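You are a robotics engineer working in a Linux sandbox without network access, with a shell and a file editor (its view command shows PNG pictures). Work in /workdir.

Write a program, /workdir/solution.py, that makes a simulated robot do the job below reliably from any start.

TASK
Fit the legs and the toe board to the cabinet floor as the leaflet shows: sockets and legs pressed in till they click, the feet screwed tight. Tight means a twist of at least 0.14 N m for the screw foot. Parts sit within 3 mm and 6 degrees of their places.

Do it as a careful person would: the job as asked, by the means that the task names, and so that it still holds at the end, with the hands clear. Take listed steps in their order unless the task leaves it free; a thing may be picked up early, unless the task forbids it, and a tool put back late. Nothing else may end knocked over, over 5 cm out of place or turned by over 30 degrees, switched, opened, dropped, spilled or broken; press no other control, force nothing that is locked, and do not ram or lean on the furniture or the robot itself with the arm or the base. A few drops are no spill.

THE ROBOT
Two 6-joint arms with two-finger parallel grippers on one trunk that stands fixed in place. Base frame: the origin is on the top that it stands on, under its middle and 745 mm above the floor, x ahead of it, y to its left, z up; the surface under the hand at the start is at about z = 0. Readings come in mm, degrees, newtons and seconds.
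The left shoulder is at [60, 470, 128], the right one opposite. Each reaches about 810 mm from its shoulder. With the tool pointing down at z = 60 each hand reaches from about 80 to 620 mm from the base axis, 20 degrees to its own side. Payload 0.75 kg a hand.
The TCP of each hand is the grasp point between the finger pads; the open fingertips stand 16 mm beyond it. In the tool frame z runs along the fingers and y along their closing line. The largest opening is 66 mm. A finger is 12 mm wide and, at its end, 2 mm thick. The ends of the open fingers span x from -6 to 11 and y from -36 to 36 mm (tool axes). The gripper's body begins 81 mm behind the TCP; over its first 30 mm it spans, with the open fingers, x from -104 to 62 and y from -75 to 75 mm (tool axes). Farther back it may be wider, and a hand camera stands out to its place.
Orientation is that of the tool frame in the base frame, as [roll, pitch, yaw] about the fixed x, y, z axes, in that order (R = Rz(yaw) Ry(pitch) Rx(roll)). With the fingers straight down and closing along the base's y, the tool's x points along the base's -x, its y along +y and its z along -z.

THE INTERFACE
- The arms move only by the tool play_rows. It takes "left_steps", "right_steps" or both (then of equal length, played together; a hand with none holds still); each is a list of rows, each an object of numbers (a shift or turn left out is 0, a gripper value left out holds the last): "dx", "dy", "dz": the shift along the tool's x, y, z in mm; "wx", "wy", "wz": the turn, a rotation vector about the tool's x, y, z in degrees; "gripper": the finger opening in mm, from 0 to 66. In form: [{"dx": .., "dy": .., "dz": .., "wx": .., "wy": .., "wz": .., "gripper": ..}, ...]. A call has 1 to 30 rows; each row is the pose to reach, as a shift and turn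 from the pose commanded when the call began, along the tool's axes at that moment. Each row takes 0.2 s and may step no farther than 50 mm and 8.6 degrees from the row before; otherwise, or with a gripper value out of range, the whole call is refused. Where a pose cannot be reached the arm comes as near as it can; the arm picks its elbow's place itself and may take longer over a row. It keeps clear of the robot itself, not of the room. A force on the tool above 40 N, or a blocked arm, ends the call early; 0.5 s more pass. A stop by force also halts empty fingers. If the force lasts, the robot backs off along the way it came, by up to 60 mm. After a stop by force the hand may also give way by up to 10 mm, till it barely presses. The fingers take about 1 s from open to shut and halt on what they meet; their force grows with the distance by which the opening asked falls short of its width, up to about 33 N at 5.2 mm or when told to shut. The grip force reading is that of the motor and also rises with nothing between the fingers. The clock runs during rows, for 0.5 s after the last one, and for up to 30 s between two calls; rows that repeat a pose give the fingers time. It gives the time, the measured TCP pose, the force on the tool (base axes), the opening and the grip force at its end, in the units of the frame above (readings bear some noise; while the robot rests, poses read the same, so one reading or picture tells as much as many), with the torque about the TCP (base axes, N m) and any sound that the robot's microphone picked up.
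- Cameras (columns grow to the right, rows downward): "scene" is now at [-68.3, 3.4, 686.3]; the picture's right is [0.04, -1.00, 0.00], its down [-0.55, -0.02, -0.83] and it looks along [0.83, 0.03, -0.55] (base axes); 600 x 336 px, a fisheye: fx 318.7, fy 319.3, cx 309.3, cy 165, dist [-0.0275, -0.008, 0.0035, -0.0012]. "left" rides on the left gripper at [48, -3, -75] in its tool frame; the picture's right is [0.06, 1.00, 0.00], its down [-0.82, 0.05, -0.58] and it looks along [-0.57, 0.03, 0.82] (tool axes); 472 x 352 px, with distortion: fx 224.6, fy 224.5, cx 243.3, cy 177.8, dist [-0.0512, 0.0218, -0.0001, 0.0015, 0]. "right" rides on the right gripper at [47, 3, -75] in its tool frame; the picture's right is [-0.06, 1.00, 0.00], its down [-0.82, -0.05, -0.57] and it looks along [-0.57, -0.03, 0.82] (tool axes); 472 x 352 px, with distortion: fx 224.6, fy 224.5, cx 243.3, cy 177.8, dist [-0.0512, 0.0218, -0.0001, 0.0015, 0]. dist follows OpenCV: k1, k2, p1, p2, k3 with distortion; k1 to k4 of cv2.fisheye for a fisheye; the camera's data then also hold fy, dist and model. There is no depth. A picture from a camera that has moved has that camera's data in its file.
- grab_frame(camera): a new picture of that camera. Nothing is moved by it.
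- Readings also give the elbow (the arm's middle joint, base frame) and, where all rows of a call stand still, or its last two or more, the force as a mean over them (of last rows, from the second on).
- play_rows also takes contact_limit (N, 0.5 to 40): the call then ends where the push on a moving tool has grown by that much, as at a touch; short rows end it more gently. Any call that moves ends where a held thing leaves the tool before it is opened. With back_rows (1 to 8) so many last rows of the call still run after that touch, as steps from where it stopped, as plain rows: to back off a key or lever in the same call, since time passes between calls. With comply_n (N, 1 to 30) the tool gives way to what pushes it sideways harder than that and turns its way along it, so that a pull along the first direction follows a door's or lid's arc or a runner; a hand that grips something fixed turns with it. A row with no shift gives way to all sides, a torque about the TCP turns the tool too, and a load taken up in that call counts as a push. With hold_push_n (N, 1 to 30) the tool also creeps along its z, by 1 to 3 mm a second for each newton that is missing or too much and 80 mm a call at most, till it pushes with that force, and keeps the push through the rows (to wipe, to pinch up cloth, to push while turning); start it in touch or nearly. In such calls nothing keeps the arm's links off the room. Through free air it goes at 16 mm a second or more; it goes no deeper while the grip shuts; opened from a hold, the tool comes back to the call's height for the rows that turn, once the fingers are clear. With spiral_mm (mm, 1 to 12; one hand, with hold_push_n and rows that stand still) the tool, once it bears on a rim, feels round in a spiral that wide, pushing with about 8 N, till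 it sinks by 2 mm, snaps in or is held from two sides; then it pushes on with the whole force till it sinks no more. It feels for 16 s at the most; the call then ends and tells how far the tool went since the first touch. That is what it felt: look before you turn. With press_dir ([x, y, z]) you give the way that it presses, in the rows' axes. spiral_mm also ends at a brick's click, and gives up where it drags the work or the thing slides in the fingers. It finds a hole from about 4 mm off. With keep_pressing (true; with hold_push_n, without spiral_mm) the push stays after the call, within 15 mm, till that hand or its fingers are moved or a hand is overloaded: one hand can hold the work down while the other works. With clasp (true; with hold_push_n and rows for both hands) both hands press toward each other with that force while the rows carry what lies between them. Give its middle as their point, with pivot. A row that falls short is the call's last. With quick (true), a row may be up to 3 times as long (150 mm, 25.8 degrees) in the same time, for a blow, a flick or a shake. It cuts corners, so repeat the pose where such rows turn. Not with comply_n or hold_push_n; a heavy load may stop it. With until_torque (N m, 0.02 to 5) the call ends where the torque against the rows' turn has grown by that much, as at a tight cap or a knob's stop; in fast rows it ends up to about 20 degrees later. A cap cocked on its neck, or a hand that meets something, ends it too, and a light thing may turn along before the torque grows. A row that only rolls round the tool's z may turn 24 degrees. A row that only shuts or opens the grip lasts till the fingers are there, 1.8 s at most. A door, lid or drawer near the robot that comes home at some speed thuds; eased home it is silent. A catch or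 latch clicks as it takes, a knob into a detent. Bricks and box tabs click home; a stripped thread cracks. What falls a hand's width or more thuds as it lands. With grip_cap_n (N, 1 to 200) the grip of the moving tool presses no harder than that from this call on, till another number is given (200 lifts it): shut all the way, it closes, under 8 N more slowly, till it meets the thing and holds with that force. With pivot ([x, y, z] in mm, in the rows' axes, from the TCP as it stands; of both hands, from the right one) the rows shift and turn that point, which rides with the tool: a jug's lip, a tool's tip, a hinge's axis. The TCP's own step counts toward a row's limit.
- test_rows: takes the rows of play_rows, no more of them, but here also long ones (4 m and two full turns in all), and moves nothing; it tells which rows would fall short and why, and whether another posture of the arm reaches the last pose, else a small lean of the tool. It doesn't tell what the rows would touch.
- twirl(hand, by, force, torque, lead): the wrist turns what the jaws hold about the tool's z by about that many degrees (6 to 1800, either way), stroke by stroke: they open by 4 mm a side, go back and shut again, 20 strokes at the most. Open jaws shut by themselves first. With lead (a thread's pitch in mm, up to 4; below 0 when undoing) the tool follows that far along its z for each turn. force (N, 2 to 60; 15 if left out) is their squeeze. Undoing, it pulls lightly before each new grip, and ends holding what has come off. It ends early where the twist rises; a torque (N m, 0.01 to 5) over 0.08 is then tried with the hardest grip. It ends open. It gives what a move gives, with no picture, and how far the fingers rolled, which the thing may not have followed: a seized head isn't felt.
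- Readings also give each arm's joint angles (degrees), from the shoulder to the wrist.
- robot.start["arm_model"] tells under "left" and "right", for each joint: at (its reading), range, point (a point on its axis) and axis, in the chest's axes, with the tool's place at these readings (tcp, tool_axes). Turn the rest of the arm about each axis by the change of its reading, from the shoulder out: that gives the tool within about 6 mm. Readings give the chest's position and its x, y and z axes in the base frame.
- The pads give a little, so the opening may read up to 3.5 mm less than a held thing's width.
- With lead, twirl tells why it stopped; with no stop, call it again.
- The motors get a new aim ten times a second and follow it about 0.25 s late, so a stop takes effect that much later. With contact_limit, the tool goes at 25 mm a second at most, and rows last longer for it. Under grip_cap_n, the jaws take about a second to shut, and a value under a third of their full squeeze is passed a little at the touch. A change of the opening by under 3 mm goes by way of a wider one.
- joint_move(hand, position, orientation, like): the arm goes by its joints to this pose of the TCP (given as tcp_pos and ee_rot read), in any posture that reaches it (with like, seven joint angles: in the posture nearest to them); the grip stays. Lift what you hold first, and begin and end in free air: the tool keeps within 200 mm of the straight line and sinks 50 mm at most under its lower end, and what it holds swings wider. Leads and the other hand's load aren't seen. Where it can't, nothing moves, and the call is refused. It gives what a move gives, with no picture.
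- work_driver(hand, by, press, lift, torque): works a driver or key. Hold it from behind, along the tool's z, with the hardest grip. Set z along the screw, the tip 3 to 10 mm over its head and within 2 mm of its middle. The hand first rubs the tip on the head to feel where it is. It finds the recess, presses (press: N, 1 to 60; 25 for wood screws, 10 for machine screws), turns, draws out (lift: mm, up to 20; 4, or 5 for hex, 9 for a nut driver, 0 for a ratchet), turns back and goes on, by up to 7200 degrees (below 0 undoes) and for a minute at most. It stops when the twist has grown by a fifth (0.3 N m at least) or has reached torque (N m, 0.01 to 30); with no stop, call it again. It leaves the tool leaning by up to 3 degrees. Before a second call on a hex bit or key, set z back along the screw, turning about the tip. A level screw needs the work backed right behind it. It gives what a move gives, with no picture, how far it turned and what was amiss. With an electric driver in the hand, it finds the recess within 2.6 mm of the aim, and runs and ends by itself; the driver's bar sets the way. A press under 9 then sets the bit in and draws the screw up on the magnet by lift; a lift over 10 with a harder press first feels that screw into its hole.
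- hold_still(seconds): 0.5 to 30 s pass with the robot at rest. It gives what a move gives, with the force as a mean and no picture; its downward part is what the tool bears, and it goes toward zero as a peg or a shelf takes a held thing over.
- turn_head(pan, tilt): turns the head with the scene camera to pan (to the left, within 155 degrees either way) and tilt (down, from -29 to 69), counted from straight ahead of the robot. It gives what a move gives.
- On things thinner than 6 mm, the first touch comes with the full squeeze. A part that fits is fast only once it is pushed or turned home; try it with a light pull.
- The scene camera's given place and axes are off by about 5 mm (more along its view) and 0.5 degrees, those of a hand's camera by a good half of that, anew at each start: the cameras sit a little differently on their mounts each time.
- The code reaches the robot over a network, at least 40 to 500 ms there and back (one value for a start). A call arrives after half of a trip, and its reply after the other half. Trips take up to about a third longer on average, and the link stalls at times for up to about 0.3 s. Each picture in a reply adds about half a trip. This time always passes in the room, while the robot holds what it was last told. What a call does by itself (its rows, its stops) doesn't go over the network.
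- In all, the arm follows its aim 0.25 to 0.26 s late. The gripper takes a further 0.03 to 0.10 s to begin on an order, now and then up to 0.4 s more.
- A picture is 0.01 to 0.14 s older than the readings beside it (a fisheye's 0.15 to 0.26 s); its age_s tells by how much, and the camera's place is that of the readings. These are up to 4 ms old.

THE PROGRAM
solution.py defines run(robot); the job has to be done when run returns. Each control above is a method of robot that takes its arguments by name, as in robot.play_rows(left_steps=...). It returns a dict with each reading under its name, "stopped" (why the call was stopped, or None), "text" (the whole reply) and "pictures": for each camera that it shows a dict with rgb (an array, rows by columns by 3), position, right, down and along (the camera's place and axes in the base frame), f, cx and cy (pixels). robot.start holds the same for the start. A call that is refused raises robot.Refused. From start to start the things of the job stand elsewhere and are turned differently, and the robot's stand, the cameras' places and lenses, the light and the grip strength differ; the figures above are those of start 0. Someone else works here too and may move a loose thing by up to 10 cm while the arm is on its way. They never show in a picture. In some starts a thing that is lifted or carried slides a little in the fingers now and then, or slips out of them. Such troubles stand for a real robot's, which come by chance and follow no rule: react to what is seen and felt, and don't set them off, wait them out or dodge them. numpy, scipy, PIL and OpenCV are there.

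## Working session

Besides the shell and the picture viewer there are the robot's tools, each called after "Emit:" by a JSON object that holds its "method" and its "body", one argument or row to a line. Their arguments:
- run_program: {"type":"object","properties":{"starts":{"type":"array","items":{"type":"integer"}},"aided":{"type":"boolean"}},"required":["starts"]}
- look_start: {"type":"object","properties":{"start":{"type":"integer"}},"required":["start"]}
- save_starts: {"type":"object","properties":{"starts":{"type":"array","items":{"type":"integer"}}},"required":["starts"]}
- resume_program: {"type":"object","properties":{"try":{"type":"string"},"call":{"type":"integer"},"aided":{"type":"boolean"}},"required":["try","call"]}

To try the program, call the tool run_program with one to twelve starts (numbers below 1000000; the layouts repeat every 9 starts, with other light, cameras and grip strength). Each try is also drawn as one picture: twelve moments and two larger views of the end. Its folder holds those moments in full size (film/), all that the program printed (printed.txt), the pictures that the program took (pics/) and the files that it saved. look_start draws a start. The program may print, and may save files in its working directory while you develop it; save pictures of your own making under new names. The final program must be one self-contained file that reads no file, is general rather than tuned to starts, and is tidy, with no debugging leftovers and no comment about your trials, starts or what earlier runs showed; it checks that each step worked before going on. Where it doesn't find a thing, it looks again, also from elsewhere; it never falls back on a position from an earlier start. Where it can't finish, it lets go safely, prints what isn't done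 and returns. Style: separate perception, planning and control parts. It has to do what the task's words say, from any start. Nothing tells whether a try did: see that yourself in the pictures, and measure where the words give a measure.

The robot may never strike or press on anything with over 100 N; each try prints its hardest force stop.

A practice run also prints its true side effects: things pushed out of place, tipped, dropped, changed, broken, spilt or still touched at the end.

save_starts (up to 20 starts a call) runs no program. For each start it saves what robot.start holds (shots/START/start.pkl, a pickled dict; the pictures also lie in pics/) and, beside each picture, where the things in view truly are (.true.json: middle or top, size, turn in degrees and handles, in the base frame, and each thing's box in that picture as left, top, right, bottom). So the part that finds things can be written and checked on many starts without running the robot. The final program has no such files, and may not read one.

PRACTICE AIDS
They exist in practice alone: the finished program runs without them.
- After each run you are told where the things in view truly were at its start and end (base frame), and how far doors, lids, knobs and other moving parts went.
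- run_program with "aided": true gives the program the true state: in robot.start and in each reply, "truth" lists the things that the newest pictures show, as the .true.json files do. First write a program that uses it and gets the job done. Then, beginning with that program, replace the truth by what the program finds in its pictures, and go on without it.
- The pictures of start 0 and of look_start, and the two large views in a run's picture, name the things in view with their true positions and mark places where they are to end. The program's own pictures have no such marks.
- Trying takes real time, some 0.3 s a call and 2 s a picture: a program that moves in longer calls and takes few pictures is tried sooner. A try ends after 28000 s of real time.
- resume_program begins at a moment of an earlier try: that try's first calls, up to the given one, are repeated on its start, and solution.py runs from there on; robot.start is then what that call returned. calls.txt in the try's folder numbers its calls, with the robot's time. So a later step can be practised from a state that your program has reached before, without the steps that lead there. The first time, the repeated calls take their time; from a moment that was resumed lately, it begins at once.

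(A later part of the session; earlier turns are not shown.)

```bash
cd /workdir; wc -l src/*.py; ls; ls dev; cat mk.sh; cat src/g_plan.py
```

```text
    95 src/a_geom.py
   188 src/b_shapes.py
   229 src/c_view.py
    96 src/d_kit.py
   242 src/e_search.py
   117 src/f_kin.py
   385 src/g_plan.py
   204 src/h_arm.py
   436 src/i_skills.py
   103 src/j_job.py
  2095 total
dev
m.png
m2.png
mk.sh
pics
runs
shots
solution.py
src
src_v1
src_v2
start0
tools_montage.py
P.json
ba.py
base.py
cam.py
e1.py
e2.py
ed.py
err.pkl
fing.py
harness.py
kin.py
lib.py
mock.py
model.py
mont.py
plot.py
replay.py
t1.py
t10.py
t11.py
t12.py
t13.py
t14.py
t15.py
t16.py
t2.py
t20.py
t21.py
t22.py
t23.py
t24.py
t25.py
t3.py
t30.py
t31.py
t32.py
t33.py
t34.py
t35.py
t36.py
t37.py
t38.py
t4.py
t40.py
t41.py
t42.py
t43.py
t44.py
t45.py
t46.py
t47.py
t48.py
t49.py
t5.py
t50.py
t51.py
t52.py
t53.py
t54.py
t55.py
t56.py
t57.py
t6.py
t7.py
t8.py
t9.py
trace.py
v1.py
v2.py
v3.py
views.pkl
views2.pkl
x1.py
x10.py
x11.py
x12.py
x13.py
x2.py
x3.py
x4.py
x5.py
x6.py
x7.py
x8.py
x9.py
xdrop.py
xlib.py
xw.py
#!/bin/sh
# usage: mk.sh extra files...
cd /workdir && cat src/*.py dev/harness.py dev/trace.py "$@" > solution.py && python3 -c "import ast;ast.parse(open('/workdir/solution.py').read())"


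# ======================================================================================
# Planning: what goes where, how to hold it, and which way to move
# ======================================================================================

PAD = np.array([3.5, 0, 10.0])  # the middle of the finger pads, in tool axes
DOWNWARD = np.diag([-1.0, 1, -1])
OPEN = 66.0
# Balls along the upper arm, its knee and the forearm: (link, share of its length, radius).
LINK_BALLS = ([(0, share, 16) for share in np.arange(0.25, 0.9, 0.05)] + [(1, 0, 35), (1, 1, 35)]
              + [(2, share, 35) for share in np.arange(1, 8) / 7])


class Handling(typing.NamedTuple):
    pinch: float    # height of the pads over the part's origin
    under: float    # the same where the fingers come from below
    opening: float  # of the fingers that go round it
    rise: float     # how far the hand goes straight up from a grasp
    seat: float     # height of the origin over the panel when it is put in
    entry: float    # how much higher it is when it first touches
    tip: float      # height over the origin of what touches first
    host: str       # what it goes into


HANDLING = {
    "socket": Handling(15.5, 2, OPEN, 32, 0, PEG, -PEG, "panel"),
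    "leg": Handling(45, 30, 54, 42, SOCKET_FLOOR, SOCKET_HEIGHT - SOCKET_FLOOR, 0, "socket"),
    "clip": Handling(9, 1, 62, 30, SOCKET_HEIGHT, 46, 0, "leg"),
    "foot": Handling(7.5, 1.5, 64, 34, 83, 8, -STEM, "leg"),
    "board": Handling(62, 18, 40, 40, SOCKET_HEIGHT + CHANNEL_FLOOR, CHANNEL_LIP - CHANNEL_FLOOR, 0, "clip"),
}
TIGHT_SEAT, PITCH, TURNS = 74.5, 3.0, 3.0
HOVER = 12.0
NEAR_HOLES = (0, 1)
PLACES = {"socket": (2, 0, 3, 1), "leg": (3, 1, 2, 0), "clip": NEAR_HOLES, "foot": (3, 1, 2, 0), "board": (0,)}
WORK_AREA = ((-260, -560), (210, 530))  # round the panel, in its axes
# A clip that is stood on its channel tips over onto its ring.
TIPPING = {"clip": turned(np.eye(4), attitude(RESTS["clip"][0]), np.array([-34, 0, -CHANNEL_DROP]))}


class Scene:
    """What is known to be where. fitted holds the parts that are in, by kind and hole; trace is where one was lost."""

    def __init__(self):
        self.jig, self.easels, self.parts, self.fitted, self.trace = [], [], [], {}, None

    @property
    def frame(self):
        return self.jig[0].T

    def things(self, *left_out):
        return [thing for thing in self.jig + self.easels + self.parts if thing not in left_out]

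    def landmarks(self):
        return self.jig + list(self.fitted.values())

    def loose(self):
        return [part for part in self.parts if part not in self.fitted.values()]

    def free(self):
        """The loose parts that are not half in a seat either."""
        return [part for part in self.loose()
                if not any(half_in(part, seat) for kind, seat in self.vacancies() if kind == part.kind)]

    def missing(self):
        lacking = {kind: len(holes) - sum(part.kind == kind for part in self.parts) for kind, holes in PLACES.items()}
        return {kind: count for kind, count in lacking.items() if count > 0}

    def forget(self, part):
        self.parts, self.trace = [other for other in self.parts if other is not part], part.middle
        self.fitted = {place: other for place, other in self.fitted.items() if other is not part}

    def hosts(self, kind, hole):
        """The parts that a part goes into or over; None for those that are not in yet."""
        holes = NEAR_HOLES if kind == "board" else [hole]
        return [self.fitted.get((HANDLING[kind].host, hole)) for hole in holes if kind != "socket"]

    def seat(self, kind, hole):
        x, y = HOLES[hole]
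        if kind == "board":
            x, y = x + CHANNEL_X, 0
        return self.frame @ pose((x, y, HANDLING[kind].seat))

    def vacancies(self):
        """Kinds and poses of the seats that are ready to take a part."""
        return [(kind, self.seat(kind, hole)) for kind, holes in PLACES.items() for hole in holes
                if (kind, hole) not in self.fitted and all(self.hosts(kind, hole))]

    def work_area(self):
        corners = apply(self.frame, [(*xy, 0) for xy in itertools.product(*zip(*WORK_AREA))])[:, :2]
        return corners.min(0), corners.max(0)

    def hiding_places(self):
        """Points all over the work area, beginning where a part was last lost."""
        grid = np.array(list(itertools.product(*(np.arange(a + 70, b, 150) for a, b in zip(*self.work_area())))))
        near = self.frame[:2, 3] if self.trace is None else self.trace[:2]
        grid = np.vstack([near, grid[np.argsort(np.linalg.norm(grid - near, axis=1))]])
        return list(np.c_[grid, np.full(len(grid), self.frame[2, 3])])


def half_in(part, seat):
    """Whether a part has entered a seat, however far."""
    x, y, z = apply(inverse(seat), part.p)
    return math.hypot(x, y / 8 if part.kind == "board" else y) < 7 and z < HANDLING[part.kind].entry - 2 and lean_of(part.T) < 0.3


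def turn_to(part, seat):
    """The least turn about the vertical that sets a part the way of its seat."""
    return 0.0 if part.kind in ROUND else wrap(yaw_of(seat) - yaw_of(part.T), 2 * math.pi / len(twins(part.kind)))


def misplacement(part, seat):
    """How far a part is off its seat: mm across the panel, along it and up, and degrees about the vertical."""
    point = part.shape.middle * UP
    x, y, z = apply(inverse(seat), apply(part.T, point)) - point
    return np.array([abs(x), abs(y), max(z, 0), math.degrees(abs(turn_to(part, seat)))])


def lined_up(target, hosts):
    """A part's pose at its seat, shifted to where the mouths of its hosts truly are."""
    if len(hosts) == 2:
        left, right = (apply(inverse(target), apply(host.T, (CHANNEL_X, 0, RING))) for host in hosts)
        return target @ pose(((left[0] + right[0]) / 2, 0, 0), rot_z(math.atan((right[0] - left[0]) / (left[1] - right[1]))))
    for host in hosts:
        target = shifted(target, (apply(host.T, host.shape.high[2] * UP) - target[:3, 3]) * [1, 1, 0])
    return target


def leaning(point, azimuth, tilt):
    """The tool's pose with its pads at a point, the fingers tilted from straight down toward an azimuth."""
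    return pose(point, rot_z(azimuth) @ rot([0, -tilt, 0]) @ DOWNWARD) @ pose(-PAD)


def twins(kind):
    """The turns that leave a part as it was."""
    count = 36 if kind in ROUND else 2 if kind == "board" else 1
    return np.array([pose(R=rot_z(2 * math.pi * i / count)) for i in range(count)])


def grasps(kind):
    """Tool poses in the part's frame, one of each family of twins."""
    azimuths = {"clip": [a + b for a in (0, 180) for b in range(-40, 41, 10)], "board": [90]}.get(kind, [0])
    handling, tilts = HANDLING[kind], np.radians(np.arange(-150, 151, 6))
    found = [leaning((handling.pinch if abs(tilt) < 1.6 else handling.under) * UP, azimuth, tilt)
             for azimuth in np.radians(azimuths) for tilt in tilts]
    if kind == "clip":  # one that lies on its side is taken by the wall of its ring
        found += [pose((0, 0, RING / 2), rot([side, 0, 0])) @ leaning(17 * UP, azimuth, tilt)
                  for side in (-math.pi / 2, math.pi / 2) for azimuth in (0, math.pi) for tilt in tilts[np.abs(tilts) < 1.4]]
    return np.array(found)


def hand_balls(opening):
    """Middles, in tool axes, and radii of balls that outline the hand."""
    sections = [(16, -1.5, 8.4, 0, 2, -3), (4, -6, 11, 1, 7, 0), (-8, -10, 13, 2.5, 12, 0), (-21, -15, 16, 4, 18, 0),
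                (-40, -22, 26, 6, 30, 0), (-60, -29, 26, 7, 36, 0)]
    balls = [(x, side * (opening / 2 + y), z, radius) for z, back, front, inner, outer, radius in sections
             for x in (back, front) for y in (inner, outer) for side in (1, -1)]
    balls += [(x, y, -81, 2) for x in np.linspace(-104, 62, 6) for y in np.linspace(-75, 75, 5)]
    balls += [(x, y, -111, 2) for x in (-104, 62) for y in (-75, 0, 75)]
    balls = np.array(balls + [(50, 0, -77, 15), (0, 0, -145, 45)], float)
    return balls[:, :3], balls[:, 3]


def arm_balls(chain, q, opening, load=()):
    """Middles and radii of balls that outline the arm, the hand and a load given as points in tool axes."""
    middles, radii = hand_balls(opening)
    middles, T, joints = np.vstack([middles, *load]), chain.tool(q), chain.skeleton(q)
    hand = middles @ T[..., :3, :3].swapaxes(-1, -2) + T[..., None, :3, 3]
    links = [joints[..., i, :] + share * (joints[..., i + 1, :] - joints[..., i, :]) for i, share, _ in LINK_BALLS]
    radii = np.r_[radii, np.zeros(len(middles) - len(radii)), [radius for _, _, radius in LINK_BALLS]]
    return np.concatenate([hand, np.stack(links, -2)], -2), radii


def clearance(middles, radii, things, enough=30.0):
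    """The least distance, up to enough, from each set of balls to the things."""
    points, radii = middles.reshape(-1, 3), np.broadcast_to(radii, middles.shape[:-1]).ravel()
    room = np.full(len(points), enough)
    for thing in things:
        skin = thing.skin
        near = np.flatnonzero(points[:, 2] - radii < skin[:, 2].max() + enough)
        excess = np.maximum(skin.min(0) - points[near], points[near] - skin.max(0)).max(1)
        near = near[excess - radii[near] < enough]
        room[near] = np.minimum(room[near], thing.distance(points[near]) - radii[near])
    return room.reshape(middles.shape[:-1]).min(-1)


def ramp(value, least, ample):
    """A cost that is infinite below least (or for NaN), 1 there, and 0 from ample on."""
    return np.where(value >= least, (np.maximum(ample - value, 0) / (ample - least)) ** 2, np.inf)


def strain(chain, q):
    """How awkward postures are: near a stretched elbow, a straight wrist or the end of a joint's range."""
    _, lift, fold, twist, pitch, roll = np.moveaxis(np.degrees(q), -1, 0)
    return (ramp(fold - math.degrees(chain.bend), 20, 38) + ramp(pitch, 19, 34) + ramp(-pitch, -118, -100)
            + ramp(-lift, -66, -58) + ramp(-np.abs(twist), -130, -10) + ramp(-np.abs(roll), -165, -20))


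def effort(chain, tools, opening, things, rise=0.0):
    """The cost of bringing the tool to each pose from straight above; infinite where it cannot be done."""
    heights = np.linspace(0, rise, 3 if rise else 1)
    q = chain.solve(np.stack([pose(h * UP) @ tools for h in heights], -3))
    cost = strain(chain, q).mean(-1) + 0.6 * (1 + tools[..., 2, 2])
    possible = np.isfinite(cost)
    if possible.any():
        cost[possible] += 1.5 * ramp(clearance(*arm_balls(chain, q[possible], opening), things).min(-1), 4, 20)
    return cost


class Move(typing.NamedTuple):
    """One arm takes a part with the tool at grasp, in the part's frame, and brings it to the pose target."""
    cost: float
    hand: str
    part: Thing
    grasp: np.ndarray
    target: np.ndarray
    last: bool


class Planner:
    """Chooses hands, grasps and ways. cameras holds for each hand a view that is placed in the tool's frame."""

    REGRASP = 3.0  # the cost of setting a part down on the way

    def __init__(self, scene, chains, cameras):
        self.scene, self.chains, self.cameras = scene, chains, cameras

    def costs(self, hand, part, T, choice, seated=False):
        """For the part at T, the cost of each grasp of a choice (rows) on each of the part's twins (columns)."""
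        handling = HANDLING[part.kind]
        tools = T @ twins(part.kind)[None] @ choice[:, None]
        level = (np.abs(tools[..., 2, 1]) < 0.5) & (tools[..., 2, 2] < -0.25)
        cost = np.full(level.shape, np.inf)
        things = self.scene.things(part) + [Thing(part.kind, part.shape, T)]
        rise = handling.entry + HOVER if seated else handling.rise
        cost[level] = effort(self.chains[hand], tools[level], handling.opening, things, rise)
        return cost + 10 * tools[..., 2, 1] ** 2

    def stopovers(self, part, lying=False):
        """Poses in which the part can be set down on the panel, between the arms."""
        rests = [rest for rest in RESTS[part.kind] if 45 < abs(rest[0]) < 135] if lying else [(0, 0)]
        yaws = range(0, 360, 45) if lying else [0] if part.kind in ROUND else (-15, 0, 15, 30)
        others, poses = [thing for thing in self.scene.parts if thing is not part], []
        for x, y in ((-70, 0), (-60, -35), (-60, 35), (-15, 0), (-5, -50), (-5, 50), (35, 0)):
            for rest, yaw in itertools.product(rests, yaws):
                R = attitude(rest, math.radians(yaw))
                T = self.scene.frame @ pose((x, y, stand_height(part.kind, R)), R)
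                if clearance(apply(T, part.shape.skin), 0, others) > 15:
                    poses.append(T)
        return [] if lying and part.kind == "board" else poses

    def first_move(self, parts, seat):
        """The first move of the cheapest way to bring one of the parts to the seat, or None."""
        model, choice, turns = parts[0], grasps(parts[0].kind), twins(parts[0].kind)

        def weighed(part, T, seated=False):
            return part, T, {hand: self.costs(hand, part, T, choice, seated) for hand in self.chains}

        def best_move(sources, targets):
            moves = []
            for (part, _, here), (rest, (_, T, there)), hand in itertools.product(sources, targets, self.chains):
                cost = here[hand].min(1) + there[hand].min(1) + rest
                i = cost.argmin()
                take, leave = turns[here[hand][i].argmin()], turns[there[hand][i].argmin()]
                moves.append(Move(cost[i], hand, part, take @ choice[i], T @ leave @ inverse(take), rest == 0))
            return min(moves, key=lambda move: move.cost)

        sources, targets = [weighed(part, part.T) for part in parts], [(0, weighed(model, seat, True))]
        move = best_move(sources, targets)
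        for lying, ample in ((False, self.REGRASP + 1.5), (True, 1e9), (False, 1e9)):
            if move.cost > (1e9 if model.kind == "board" else ample):
                further = []
                for T in self.stopovers(model, lying):
                    put = weighed(model, T)
                    left = weighed(model, T @ TIPPING[model.kind]) if model.kind in TIPPING and not lying else put
                    further.append((best_move([left], targets).cost + self.REGRASP, put))
                targets += further
                move = best_move(sources, targets)
        return move if np.isfinite(move.cost) else None

    def next_move(self, kind, seat):
        """The first move toward filling a seat. Parts that lie on the panel are in the way, so they go first."""
        parts = [part for part in self.scene.free() if part.kind == kind]
        for group in ([part for part in parts if self.scene.jig[0].distance(part.skin).min() < 4], parts):
            move = self.first_move(group, seat) if group else None
            if move:
                return move
        raise Trouble(f"no {kind} can be brought to its place")

    def nudge(self, part, seat):
        """The move that brings a part that has entered its seat home, or as far round as one grip allows."""
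        choice = grasps(part.kind)
        for share in (1, 0.5, 0.25, 0):
            target = pose((*seat[:2, 3], min(seat[2, 3], part.p[2])), rot_z(yaw_of(part.T) + share * turn_to(part, seat)))
            moves = []
            for hand in self.chains:
                cost = self.costs(hand, part, part.T, choice) + self.costs(hand, part, target, choice)
                i, j = np.unravel_index(cost.argmin(), cost.shape)
                moves.append(Move(cost[i, j], hand, part, twins(part.kind)[j] @ choice[i], target, True))
            move = min(moves, key=lambda move: move.cost)
            if np.isfinite(move.cost):
                return move
        raise Trouble(f"no hand can grip the {part.kind} in its seat")

    def resting_place(self, hand, part, grasp):
        """The pose in which a held part is best set down."""
        for lying in (False, True):
            found = [(self.costs(hand, part, T, grasp[None])[0], T) for T in self.stopovers(part, lying)]
            cost, T = min(found, key=lambda option: option[0].min(), default=(np.full(1, np.inf), None))
            if np.isfinite(cost.min()):
                return T @ twins(part.kind)[cost.argmin()]
        raise Trouble(f"there is no place to set the {part.kind} down")

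    def viewpoints(self, points, subject=None, idle=()):
        """Hands and tool poses that show the points to a hand camera: the best first, each from another side."""
        middle, others, found = points.mean(0), self.scene.things(subject), []
        tools = np.array([leaning(middle, azimuth, tilt) @ pose(PAD - np.array(place))
                          for place in ((5, 0, 85), (-15, 0, 140), (-70, 0, 150))
                          for tilt in np.radians([0, 16, 32, 48]) for azimuth in np.radians(np.arange(0, 360, 30))])
        for hand, camera in self.cameras.items():
            costs = effort(self.chains[hand], tools, OPEN, self.scene.things()) + (hand in idle)
            for cost, tool in zip(costs[np.isfinite(costs)], tools[np.isfinite(costs)]):
                eye = apply(tool, camera.T[:3, 3])
                distances = np.linalg.norm(points - eye, axis=1)
                shown = camera.shows(camera.project(apply(inverse(tool), points)), 12)
                shown &= cast(others, eye, unit(points - eye))[0] > distances - 3
                found.append((cost + 7 * (1 - shown.mean()) + distances.mean() / 120, unit(eye - middle), hand, tool))
        chosen = []
        for _, side, hand, tool in sorted(found, key=lambda view: view[0]):
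            if all(side @ other < 0.93 for other, _, _ in chosen):
                chosen.append((side, hand, tool))
        return [(hand, tool) for _, hand, tool in chosen]

    def route(self, hand, start, goal, opening, things, load=(), lowest=0.0):
        """Joint readings from start to the tool pose goal: up by the shoulder as far as needed, across and down."""
        chain = self.chains[hand]
        ends = np.array([start, chain.solve(goal)])
        if not np.isfinite(ends).all():
            raise Trouble(f"the {hand} arm cannot reach {goal[:3, 3].round()}")
        places, routes = chain.tool(ends)[:, :3, 3], []
        for height in (0, 90, 110, 130, 150, 175, 200, 240, 290, 350):
            raised = ends.copy()
            raised[:, 1] -= np.maximum(max(height, lowest) - places[:, 2], 0) / np.hypot(*(places - chain.shoulder)[:, :2].T)
            path = spaced(chain, [ends[0], *raised, ends[1]], 12)
            room = clearance(*arm_balls(chain, path, opening, load), things)
            gone = 12 * np.arange(len(path))
            wanted = np.minimum(22, np.minimum(room[0] + 0.15 * gone, room[-1] + 0.15 * gone[::-1]) - 2)
            routes.append(((room - wanted).min(), room.min() - min(room[0], 3), [*raised, ends[1]]))
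            if routes[-1][0] >= 0:
                break
        _, spare, corners = max(routes, key=lambda route: min(route[0], 0))
        if spare < -1:
            raise Trouble(f"no clear way for the {hand} arm to {goal[:3, 3].round()}")
        return spaced(chain, [start, *corners], 30)

    def strokes(self, part, T):
        """The best way to turn a round part at T about its axis: the hand, its tilt and its range of azimuths."""
        azimuths, tilts = np.radians(np.arange(-180, 181, 5)), np.radians(np.arange(0, 67, 6))
        handling, ways = HANDLING[part.kind], []
        for hand, chain in self.chains.items():
            point = apply(T, handling.pinch * UP)
            toward = math.atan2(*(point - chain.shoulder)[1::-1])
            tools = np.array([[leaning(point, toward + azimuth, tilt) for azimuth in azimuths] for tilt in tilts])
            cost = effort(chain, tools, handling.opening, self.scene.things(part), 10)
            cost[~(chain.solve(tools)[..., 2] > chain.bend + math.radians(35))] = np.inf
            for tilt, costs in zip(tilts, cost):
                for fine, run in itertools.groupby(zip(azimuths, costs), key=lambda step: step[1] < 2.6):
                    run = np.array(list(run))
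                    if fine and len(run) > 4:
                        worth = (run[-1, 0] - run[0, 0]) / (1 + 0.3 * run[:, 1].mean())
                        ways.append((worth, hand, tilt, toward + run[-1, 0], toward + run[0, 0]))
        if not ways:
            raise Trouble(f"no hand can turn the {part.kind}")
        return max(ways)[1:]


def spaced(chain, corners, stride):
    """Postures along straight joint moves between the corners, the tool about a stride from one to the next."""
    path = []
    for a, b in zip(corners, corners[1:]):
        step = gap(chain.tool(b), chain.tool(a))
        length = max(np.linalg.norm(step[:3]), 260 * np.linalg.norm(step[3:]), 150 * np.abs(b - a).max())
        path += list(np.linspace(a, b, 1 + math.ceil(length / stride - 0.01))[1:])
    return np.array(path or corners[-1:])
```

```bash
cd /workdir; cat src/i_skills.py src/j_job.py
```

```text
# ======================================================================================
# Control: moving about and looking
# ======================================================================================

EASEL_AREA = ((100, -500), (400, 500))
LOOSENESS = {"socket": spread(0.6, (1, 1, 0)), "leg": spread(0.6, (1.2, 1.2, 0)), "clip": spread(0.8, (1, 1, 2)),
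             "foot": spread(0.8, (0.8, 0.8, 0)), "board": spread((0.8, 2, 0.4), (0.1, 0.5, 0.5))}


class Scout:
    """Moves the arms through free air, and keeps the scene up to date with the cameras."""

    def __init__(self, robot):
        self.robot, self.scene, self.parked, self.searches = robot, Scene(), set(), 0
        self.arms = {hand: Arm(robot, hand) for hand in ("right", "left")}
        self.planner = Planner(self.scene, {hand: arm.chain for hand, arm in self.arms.items()},
                               {hand: arm.camera for hand, arm in self.arms.items()})

    # ----- free moves -----

    def go(self, arm, goal, opening=None, lowest=0.0):
        if not arm.in_step:
            arm.resync()
        load = [] if arm.load is None else [apply(arm.hold, arm.load.shape.skin)]
        width = arm.opening if opening is None else max(opening, arm.opening)
        path = self.planner.route(arm.hand, arm.q, goal, width, self.scene.things(arm.load), load, lowest)
        self.parked.discard(arm.hand)
        last = np.linspace(path[-2] if len(path) > 1 else arm.q, path[-1], 3)[1:]
        arm.follow([*path[:-1], *last], opening, rest=2)

    def park(self, arm, lowest=0.0):
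        if arm.hand not in self.parked:
            azimuth = math.radians(15) * np.sign(arm.chain.shoulder[1])
            point = arm.chain.shoulder * [1, 1, 0] + rot_z(azimuth) @ [340, 0, 240]
            self.go(arm, leaning(point, azimuth, math.radians(15)), lowest=lowest)
            self.parked.add(arm.hand)

    def use(self, hand):
        """The arm of that hand, with the other one out of its way."""
        for other in self.arms.values():
            if other.hand != hand:
                self.park(other)
        return self.arms[hand]

    # ----- looking with the head -----

    def head_view(self, pan, tilt):
        self.robot.turn_head(pan=float(pan), tilt=float(np.clip(tilt, -29, 69)))
        self.robot.hold_still(seconds=0.5)
        view = View(self.robot.grab_frame(camera="scene")["pictures"]["scene"])
        for arm in self.arms.values():
            middles, radii = arm_balls(arm.chain, arm.q, arm.opening)
            view.hide(np.vstack([middles, arm.chain.shoulder - 60 * UP]), np.r_[radii + 20, 120])
        return view

    def glance(self, pan=0.0, tilt=0.0):
        """Finds the easel in a head picture and drops the loose parts that are gone. Gives a finder for the picture."""
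        scene = self.scene
        toward = scene.frame[:3, 3] - self.robot.start["pictures"]["scene"]["position"]
        view = self.head_view(math.degrees(math.atan2(toward[1], toward[0])) + pan,
                              math.degrees(math.atan2(-toward[2], np.hypot(*toward[:2]))) + 7 + tilt)
        Fit(view, scene.things(), np.diag(spread(10, 0.8) ** 2), wanted=scene.landmarks()).solve(2000)
        finder = Finder(view, scene.jig, list(scene.fitted.values()))
        scene.easels = finder.find({"easel": 1}, EASEL_AREA, [(easel.kind, easel.T) for easel in scene.easels]) or scene.easels
        scene.parts = list(scene.fitted.values()) + finder.confirmed(scene.loose())
        return finder

    def survey(self):
        """Finds the jig, the leaflet's easel and the parts that stand as supplied."""
        scene = self.scene
        for arm in self.arms.values():
            self.park(arm, lowest=310)
        views = (self.head_view(pan, tilt) for tilt in (55, 40) for pan in (0, 30, -30))
        frame = next((T for T in map(find_panel, views) if T is not None), None)
        if frame is None:
            raise Trouble("the panel is not to be seen")
        scene.jig = jig_at(frame)
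        for pan, tilt in ((0, 0), (12, 6), (-12, -6)):
            if scene.missing() or not any(easel.support > 0.6 for easel in scene.easels):
                finder = self.glance(pan, tilt)
                scene.parts += finder.find(scene.missing(), scene.work_area())

    def take_stock(self):
        """Checks the loose things from the head, and searches with the hands for those that are missing."""
        scene = self.scene
        for arm in self.arms.values():
            self.park(arm, lowest=170)
        finder = self.glance()
        spare = {kind: count + 1 for kind, count in scene.missing().items()}
        hints = finder.find(spare, scene.work_area(), scene.vacancies())
        scene.parts += [hint for hint in hints if hint.kind == "board" and hint.support > 0.6][:1]
        for place in [hint.middle for hint in hints if hint not in scene.parts] + scene.hiding_places():
            if scene.missing():
                self.examine(place)
        self.searches += 1

    # ----- looking with a hand -----

    def calibrate(self, hand):
        """Shows the hand camera the jig from several sides, to learn where the fingers truly are."""
        arm, side = self.use(hand), np.sign(self.arms[hand].chain.shoulder[1])
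        tour = [((-100, 230, 170), -15, 0), ((-80, 140, 140), 45, 8), ((10, 150, 130), -30, 32), ((-40, 50, 110), 10, 42),
                ((-60, 260, 150), 20, 15), ((40, 230, 140), 0, 30), ((-90, 180, 150), -40, 5)]
        views = []
        for point, azimuth, tilt in tour:
            point = apply(self.scene.frame, np.multiply(point, [1, side, 1]))
            azimuth = math.atan2(*(point - arm.chain.shoulder)[1::-1]) + side * math.radians(azimuth)
            goal = leaning(point, azimuth, math.radians(tilt))
            if len(views) < 4 and np.isfinite(effort(arm.chain, goal[None], OPEN, self.scene.things())[0]):
                self.go(arm, goal, OPEN, lowest=0 if views else 220)
                fit = arm.look(self.scene, draws=4000)
                if fit.support() > 0.4:
                    views.append((fit.view, arm.opening))
                    arm.set_mount(fit_mount(views, arm.read_mount))
        if len(views) < 3:
            raise Trouble(f"the {hand} hand's camera does not recognise the jig")

    def examine(self, place):
        """Looks closely for the missing parts round a place, in each search from another side."""
        scene = self.scene
        ring = place + np.array([rot_z(angle) @ (40 * AHEAD + 10 * UP) for angle in np.arange(0, 6.2, 0.5)])
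        views = self.planner.viewpoints(ring, idle=self.parked)[:3]
        if views:
            hand, tool = views[self.searches % len(views)]
            self.go(self.use(hand), tool, OPEN, lowest=130)
            view = self.arms[hand].look(scene).view
            finder = Finder(view, scene.jig, scene.easels + scene.parts)
            for part in finder.find(scene.missing(), (place[:2] - 100, place[:2] + 100), scene.vacancies()):
                propped = [shifted(turned(part.T, rot(0.12 * axis), part.middle), 3 * UP) for axis in (AHEAD, LEFT, -AHEAD, -LEFT)]
                second_opinion(Fit(view, finder.things, wanted=[part]).solve(), part, spread(4, 8), propped)
                if part.support > 0.42:
                    part.doubt = spread(2.5, 3)
                    scene.parts.append(part)

    def spot(self, arm, part, doubt=None, starts=()):
        """Refits a part that the fingers do not hold, if need be from other starts. Tells whether it was seen."""
        before, part.doubt = part.T, part.doubt if doubt is None else doubt
        second_opinion(arm.look(self.scene, [part], 1500), part, 2.5 * part.doubt, [before, *starts])
        if part.support > SEEN:
            part.doubt = np.minimum(part.doubt, spread(1.5, 2))
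        else:
            part.T = before
        return part.support > SEEN

    def expect(self, arm, part, doubt=None):
        """Refits a part. One that is loose and is not seen is given up for lost."""
        if not self.spot(arm, part, doubt) and part in self.scene.loose():
            self.scene.forget(part)
            raise Trouble(f"the {part.kind} is not to be seen at {part.p.round()}")

    def inspect(self, arm, hosts=()):
        """Refits the part in the fingers, together with those it is to go into. Tells whether it was seen."""
        part = arm.load
        part.T, part.doubt = arm.T @ arm.hold, spread(1.5, 2.5)
        for host in hosts:
            host.doubt = LOOSENESS[host.kind]
        fit = arm.look(self.scene, [part, *hosts])
        slid = [arm.T @ turned(arm.hold, rot(angle * LEFT), PAD) for angle in np.arange(-0.6, 0.7, 0.2)]
        second_opinion(fit, part, spread(4, 5), slid)
        if part.support > SEEN:
            arm.hold = inverse(arm.T) @ part.T
        return part.support > SEEN

    def regard(self, part):
        """Goes where a hand camera has a good view of a fitted part, and refits it."""
        before, sightings = part.T, []
        dragged = [before @ pose(R=rot_z(-turn)) for turn in np.arange(0.25, 6.1, 0.25) if part.kind == "clip"]
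        for hand, tool in self.planner.viewpoints(part.skin, part, self.parked)[:3]:
            self.go(self.use(hand), tool, OPEN)
            part.T = before
            self.spot(self.arms[hand], part, LOOSENESS[part.kind] * 2, dragged)
            sightings.append((part.support - 0.1 * abs(turn_to(part, before)), part.T))
            if sightings[-1][0] > 0.5:
                break
        support, part.T = max(sightings, key=lambda sighting: sighting[0], default=(0, before))
        if support <= SEEN:
            part.T = before
            raise Trouble(f"the {part.kind} is not to be seen in its place")


# ======================================================================================
# Control: carrying, putting in and screwing
# ======================================================================================

CLICKING = ("socket", "leg")
FOOT_WIDTH = 46.0
SPINNING, TIGHTENING = 4.0, 22.0   # N down on a foot; with the harder push its leg turns along only at about 0.25 N m
SHORT_STROKE = math.radians(60)    # under the harder push, along which the pads creep
OVERTURN = np.radians([135, 255])  # the least and the most by which a foot is turned beyond its thread's expected end
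FELT = 0.06                        # N m; the joints' friction hides the rest of a tight foot's twist


class Worker(Scout):
    """The skills of the hands. Each checks its outcome and raises Trouble if that is wrong."""

    # ----- taking and letting go -----

    def take_hold(self, move):
        """Goes over a part, finds it and grips it. Gives the arm."""
        arm, part, handling = self.use(move.hand), move.part, HANDLING[move.part.kind]
        for _ in range(3):
            expected = part.p.copy()
            self.go(arm, shifted(part.T @ move.grasp, handling.rise * UP), handling.opening)
            self.expect(arm, part)
            if np.linalg.norm(part.p - expected) < 7:
                break
        goal = part.T @ move.grasp
        arm.glide(shifted(goal, 2 * UP))
        arm.settle(goal, 1.3, 1.8)
        hold = inverse(arm.T) @ part.T
        arm.shut()
        if arm.opening < EMPTY:
            raise Trouble(f"the fingers missed the {part.kind}")
        hold[1, 3] -= apply(hold @ move.grasp, PAD)[1]
        arm.load, arm.hold, arm.sounds = part, hold, []
        return arm

    def pick(self, move):
        arm = self.take_hold(move)
        arm.glide(shifted(arm.T, HANDLING[move.part.kind].rise * UP), 8, rest=0)
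        return arm

    def release(self, arm):
        rise = HANDLING[arm.load.kind].rise
        arm.relax()
        T = arm.T
        arm.open()
        arm.glide(shifted(T, rise * UP), rest=2)

    def put_down(self, arm, target):
        """Sets the held part on a flat top."""
        part = arm.load
        self.go(arm, shifted(target, HOVER * UP) @ inverse(arm.hold))
        self.inspect(arm)
        goal = target @ inverse(arm.hold)
        arm.glide(shifted(goal, 4 * UP), 5)
        arm.bear(shifted(goal, -1.0 * UP), 1.0, 4)
        if part.p[2] > target[2, 3] + 1.5:
            arm.bear(shifted(goal, -2.0 * UP), 3.0)
        rest = shifted(target, (part.p - target[:3, 3]) * [1, 1, 0])
        self.release(arm)
        part.T = rest @ TIPPING[part.kind] if part.kind in TIPPING and rest[2, 2] > 0.99 else rest
        self.expect(arm, part, resting_doubt(part.kind, part.T, 3))

    def free_hand(self, arm):
        """Sets down what a hand still holds, and draws the hand up, open."""
        part = arm.load
        if part is not None and arm.opening < EMPTY:
            self.scene.forget(part)
        elif part in self.scene.free():
            with contextlib.suppress(Trouble):
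                arm.glide(shifted(arm.T, 15 * UP))
            with contextlib.suppress(Trouble):
                self.put_down(arm, self.planner.resting_place(arm.hand, part, inverse(arm.hold)))
            if arm.load is not None:
                depth = next((d for d in range(0, 400, 2) if clearance(part.skin - d * UP, 0, self.scene.things(part)) < 2), 0)
                with contextlib.suppress(Trouble):
                    arm.glide(shifted(arm.T, -depth * UP), 6)
                self.scene.forget(part)
        if arm.opening < arm.spread - 3:
            arm.load = None
            arm.relax()
            arm.open()
        with contextlib.suppress(Trouble):
            arm.glide(shifted(arm.T, 35 * UP))

    def free_hands(self):
        for arm in self.arms.values():
            if arm.hand not in self.parked:
                self.free_hand(arm)

    # ----- putting in -----

    def hover(self, arm, T, hosts):
        self.go(arm, T @ inverse(arm.hold))
        if not self.inspect(arm, hosts):
            raise Trouble(f"the {arm.load.kind} is not to be seen in the fingers")

    def feel_in(self, arm, target, hosts):
        """Brings the held part over its seat and lowers it, a little to each side in turn, till it enters."""
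        part, handling = arm.load, HANDLING[arm.load.kind]
        toward = rot_z(math.atan2(*(target[:3, 3] - arm.chain.shoulder)[1::-1]))
        for attempt, offset in enumerate([(0, 0)] * 3 + [(1.5, 0), (-1.5, 0), (0, 1.5), (0, -1.5), (2.8, 0), (-2.8, 0)]):
            if attempt in (0, 2, 5):
                self.hover(arm, shifted(target, (handling.entry + HOVER) * UP), hosts)
            goal = shifted(lined_up(target, hosts), toward @ [*offset, 0]) @ inverse(arm.hold)
            ready = shifted(goal, (handling.entry + 3) * UP)
            arm.glide(ready, 5)
            arm.settle(ready, 0.9, 2.0, apply(arm.hold, handling.tip * UP))
            arm.bear(shifted(goal, (handling.entry - 6) * UP), 2, 4)
            if part.p[2] - target[2, 3] < handling.entry - 1.8:
                return
            arm.glide(shifted(ready, 6 * UP), 5, rest=0)
        raise Trouble(f"the {part.kind} does not go in")

    def slide_in(self, arm, target, hosts):
        """Sets the board on the channels' low outer walls and slides it to the high inner ones, where it drops in."""
        part, entry = arm.load, HANDLING["board"].entry

        def at(across, height):
            return shifted(lined_up(target, hosts), self.scene.frame[:3, :3] @ [across, 0, entry + height]) @ inverse(arm.hold)

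        for inward in (4, 5.5, 3, 7):
            self.hover(arm, at(-4, 6 + HOVER) @ arm.hold, hosts)
            arm.glide(at(-4, 6), 5)
            arm.settle(at(-4, 6), 1.5, 3.0, arm.hold[:3, 3])
            arm.bear(at(-4, -1), 1)
            corners = [at(-4, -3), at(inward, -4), at(inward - 1, -11), at(0, -16)]
            arm.follow([q for a, b in zip(corners, corners[1:]) for q in arm.line(a, b, 2)], force=np.zeros(3))
            if part.p[2] - target[2, 3] < entry - 5:
                return
            arm.glide(at(-2, 6 + HOVER), 5)
        raise Trouble("the board does not go in")

    def steer(self, arm, target):
        """Turns and shifts a held part that has entered its seat till it is right over the target."""
        start = arm.T @ arm.hold
        twist = gap(target, start) * [1, 1, 0, 1, 1, 1]
        count = 2 + int(np.linalg.norm(twist[3:]) / 0.08)
        poses = [nudged(start, twist * (i + 1) / count) @ inverse(arm.hold) for i in range(count)]
        arm.follow(arm.postures(poses), force=np.zeros(3))

    def press(self, arm, goal):
        """Presses the held part down, harder and harder till it clicks. Tells whether it did."""
        trim = np.zeros(3)
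        for push in (3, 8, 14, 20, 26, 31, 34):
            clicked = arm.heard("snap", "click")
            arm.bear(shifted(goal, trim), push)
            trim -= (apply(arm.T, PAD) - apply(goal, PAD)) * [0.8, 0.8, 0]
            if clicked:
                break
        return arm.heard("snap", "click")

    def lower(self, arm, goal):
        """Slides the held part down to the goal."""
        trim, depth = np.zeros(3), max((arm.T - goal)[2, 3], 0)
        for height in np.linspace(depth, 0, 2 + int(depth / 14))[1:]:
            arm.bear(shifted(goal, trim + height * UP), 1.0)
            trim -= (apply(arm.T, PAD) - apply(goal, PAD)) * [0.5, 0.5, 0]
        for push in (3, 6, 12):
            if (arm.T - goal)[2, 3] > 2.5:
                arm.bear(shifted(goal, trim), push)

    def bring_home(self, arm, target, hole):
        """Pushes a held part that has entered its seat to the target, lets go and looks at it."""
        part, scene, goal = arm.load, self.scene, target @ inverse(arm.hold)
        if part.kind not in CLICKING:
            self.lower(arm, goal)
        elif self.press(arm, goal):
            scene.fitted[part.kind, hole] = part
        self.release(arm)
        part.T = pose((*target[:2, 3], max(target[2, 3], part.p[2] - 2)), target[:3, :3])
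        self.expect(arm, part, spread(1.5, (1.5, 1.5, 0 if part.kind in ROUND else 4)))
        if part in scene.loose() and part.p[2] - target[2, 3] > (1.8 if part.kind in CLICKING else 3):
            raise Trouble(f"the {part.kind} stands too high")
        scene.fitted[part.kind, hole] = part

    def put_in(self, arm, target, hole):
        kind = arm.load.kind
        hosts = self.scene.hosts(kind, hole)
        if kind == "board":
            self.slide_in(arm, target, hosts)
            target = lined_up(target, hosts)
        else:
            self.feel_in(arm, target, hosts)
        self.bring_home(arm, target, hole)

    def reseat(self, part, seat, hole):
        """Grips a part that has entered its seat, and brings it home."""
        move = self.planner.nudge(part, seat)
        arm = self.take_hold(move)
        self.steer(arm, move.target)
        self.bring_home(arm, move.target, hole)

    # ----- screwing -----

    def sweep(self, arm, centre, tilt, start, end, sink=0.0, force=None):
        """Swings the tool round an upright axis through the centre, so slowly that the heavy joints keep up."""
        shares = np.linspace(0, 1, 100)
        path = arm.postures([leaning(centre - sink * share * UP, start + (end - start) * share, tilt) for share in shares])
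        pace = np.abs(np.diff(path[:, :3], axis=0)).max(1) / math.radians(4.0 if force is None else 2.0)
        rows = np.cumsum(np.r_[0, np.maximum(pace, abs(end - start) * shares[1] / math.radians(7.8))])
        count = math.ceil(rows[-1] + 1e-6)
        arm.follow(path[np.searchsorted(rows, np.r_[1:count, count - 0.3, count] * rows[-1] / count - 1e-9)], force=force)

    def stroke(self, arm, centre, tilt, start, end, push):
        """Grips the foot at the centre, turns it and opens again. Gives the twist at the end of the turn."""
        arm.settle(leaning(centre, start, tilt), 2.0, 2.5, tries=3)
        arm.shut()
        if abs(arm.opening - FOOT_WIDTH) > 5:
            raise Trouble(f"the fingers shut to {arm.opening:.0f} mm on the foot")
        if push == TIGHTENING:
            arm.bear(leaning(centre, start, tilt), push)
        self.sweep(arm, centre, tilt, start, end, PITCH * (start - end) / (2 * math.pi), -push * UP)
        twist = arm.twist()
        arm.relax()
        arm.open()
        return twist

    def screw(self, foot, seat):
        """Spins a foot down in long strokes, then tightens it in short ones till its twist is felt twice running."""
        hand, tilt, start, end = self.planner.strokes(foot, seat)
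        arm, handling = self.use(hand), HANDLING["foot"]
        down = shifted(seat, (TIGHT_SEAT - handling.seat) * UP)
        heights = [shifted(down, turns * PITCH * UP) for turns in range(4)]

        def centre():
            return apply(down, (PITCH * max(left, 0) / (2 * math.pi) + handling.pinch) * UP)

        self.go(arm, leaning(apply(seat, (handling.pinch + 22) * UP), end + 0.35, tilt), handling.opening)
        if not self.spot(arm, foot, spread(2, (1.5, 1.5, 0)), heights):
            self.scene.forget(foot)
            raise Trouble("the foot is not to be seen on its leg")
        turns = max(foot.p[2] - down[2, 3], 0) / PITCH
        left, last_bit = (2 * math.pi * TURNS, 0.7) if turns > TURNS - 0.5 else (2 * math.pi * turns, 2.0)
        arm.glide(leaning(centre(), end + 0.35, tilt), 6)
        self.sweep(arm, centre(), tilt, end + 0.35, end)
        slack, felt = [arm.twist()], []
        while left > -OVERTURN[int(felt[-2:] != [True, True])]:
            spinning = left > last_bit + 0.2
            span = min(start - end, left - last_bit if spinning else SHORT_STROKE)
            self.sweep(arm, centre(), tilt, end, end + span)
            twist = self.stroke(arm, centre(), tilt, end + span, end, SPINNING if spinning else TIGHTENING)
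            if spinning:
                slack.append(twist)
            else:
                felt.append(bool(twist > np.median(slack) + FELT))
            left -= span
        arm.glide(shifted(arm.T, 25 * UP), rest=2)
        foot.T = down
        if not self.spot(arm, foot, spread(2, (1.5, 1.5, 0)), heights) or foot.p[2] > down[2, 3] + 1.8:
            raise Trouble("the foot is not seen to be down on its leg")
        if not any(felt[-3:]):
            raise Trouble("the foot is not felt to be tight")


# ======================================================================================
# The job, in the leaflet's order
# ======================================================================================

STEPS = ([("fit", kind, hole) for kind in ("socket", "leg", "clip") for hole in PLACES[kind]]
         + [("tighten", "foot", hole) for hole in PLACES["foot"]] + [("fit", "board", 0)]
         + [("align", kind, hole) for kind in ("foot", "board") for hole in PLACES[kind]])
CORNERS = ("near left", "near right", "far left", "far right")
ATTEMPTS = 5
ALLOWED = (3.0, 6.0)  # mm and degrees that a part may be off its place
# How far off a part is left without a nudge: mm across the panel, along it and up, and degrees.
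WANTED = {"clip": (2.2, 2.2, 2.2, 2.2), "foot": (1.6, 1.6, 2.2, 6.0), "board": (2.8, 1.4, 2.0, 6.0)}


class Job:
    def __init__(self, robot):
        self.worker = Worker(robot)
        self.scene, self.planner = self.worker.scene, self.worker.planner
        self.troubled = False

    def prepare(self):
        self.worker.survey()
        for hand in ("left", "right"):
            self.worker.calibrate(hand)
        if self.scene.missing():
            self.worker.take_stock()

    def fit(self, kind, hole):
        worker, scene = self.worker, self.scene
        seat = scene.seat(kind, hole)
        for _ in range(5):
            if (kind, hole) in scene.fitted:
                return
            entered = [part for part in scene.loose() if part.kind == kind and half_in(part, seat)]
            if entered:
                worker.reseat(entered[0], seat, hole)
            else:
                for near in NEAR_HOLES if kind == "board" else ():
                    self.align("clip", near)
                move = self.planner.next_move(kind, seat)
                arm = worker.pick(move)
                if move.last:
                    worker.put_in(arm, move.target, hole)
                else:
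                    worker.put_down(arm, move.target)
        raise Trouble(f"the {kind} does not get to its place")

    def tighten(self, kind, hole):
        self.fit(kind, hole)
        self.worker.screw(self.scene.fitted[kind, hole], self.scene.seat(kind, hole))

    def align(self, kind, hole):
        """Looks at a fitted part and shifts it till it sits well."""
        part, seat = self.scene.fitted[kind, hole], self.scene.seat(kind, hole)
        for tries_left in (3, 2, 1, 0):
            self.worker.regard(part)
            off = misplacement(part, seat)
            if (off < WANTED[kind]).all():
                return
            if tries_left:
                self.worker.reseat(part, seat, hole)
        if np.linalg.norm(off[:3]) > ALLOWED[0] or off[3] > ALLOWED[1]:
            raise Trouble(f"the {kind} is {np.linalg.norm(off[:3]):.1f} mm and {off[3]:.1f} degrees off its place")

    def attempt(self, step, *arguments):
        """Does a step; after a trouble it frees the hands, takes stock and tries again. Tells whether it is done."""
        for _ in range(ATTEMPTS):
            try:
                if self.troubled:
                    self.worker.free_hands()
                    if arguments:
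                        self.worker.take_stock()
                    self.troubled = False
                step(*arguments)
                return True
            except (Trouble, np.linalg.LinAlgError) as trouble:
                print(f"trouble: {trouble}")
                self.troubled = True
        return False

    def stand_clear(self):
        for arm in self.worker.arms.values():
            self.worker.park(arm)

    def run(self, steps=STEPS):
        undone = list(steps)
        if self.attempt(self.prepare):
            for verb, kind, hole in steps:
                if self.attempt(getattr(self, verb), kind, hole):
                    undone.remove((verb, kind, hole))
                elif (kind, hole) not in self.scene.fitted:
                    break
        self.attempt(self.stand_clear)
        for verb, kind, hole in undone:
            print(f"not done: {verb} the {kind}" + (f" at the {CORNERS[hole]}" if kind != "board" else ""))
        if not undone:
            print("done: sockets, legs, clips, feet and toe board are fitted")


def run(robot):
    Job(robot).run()
```

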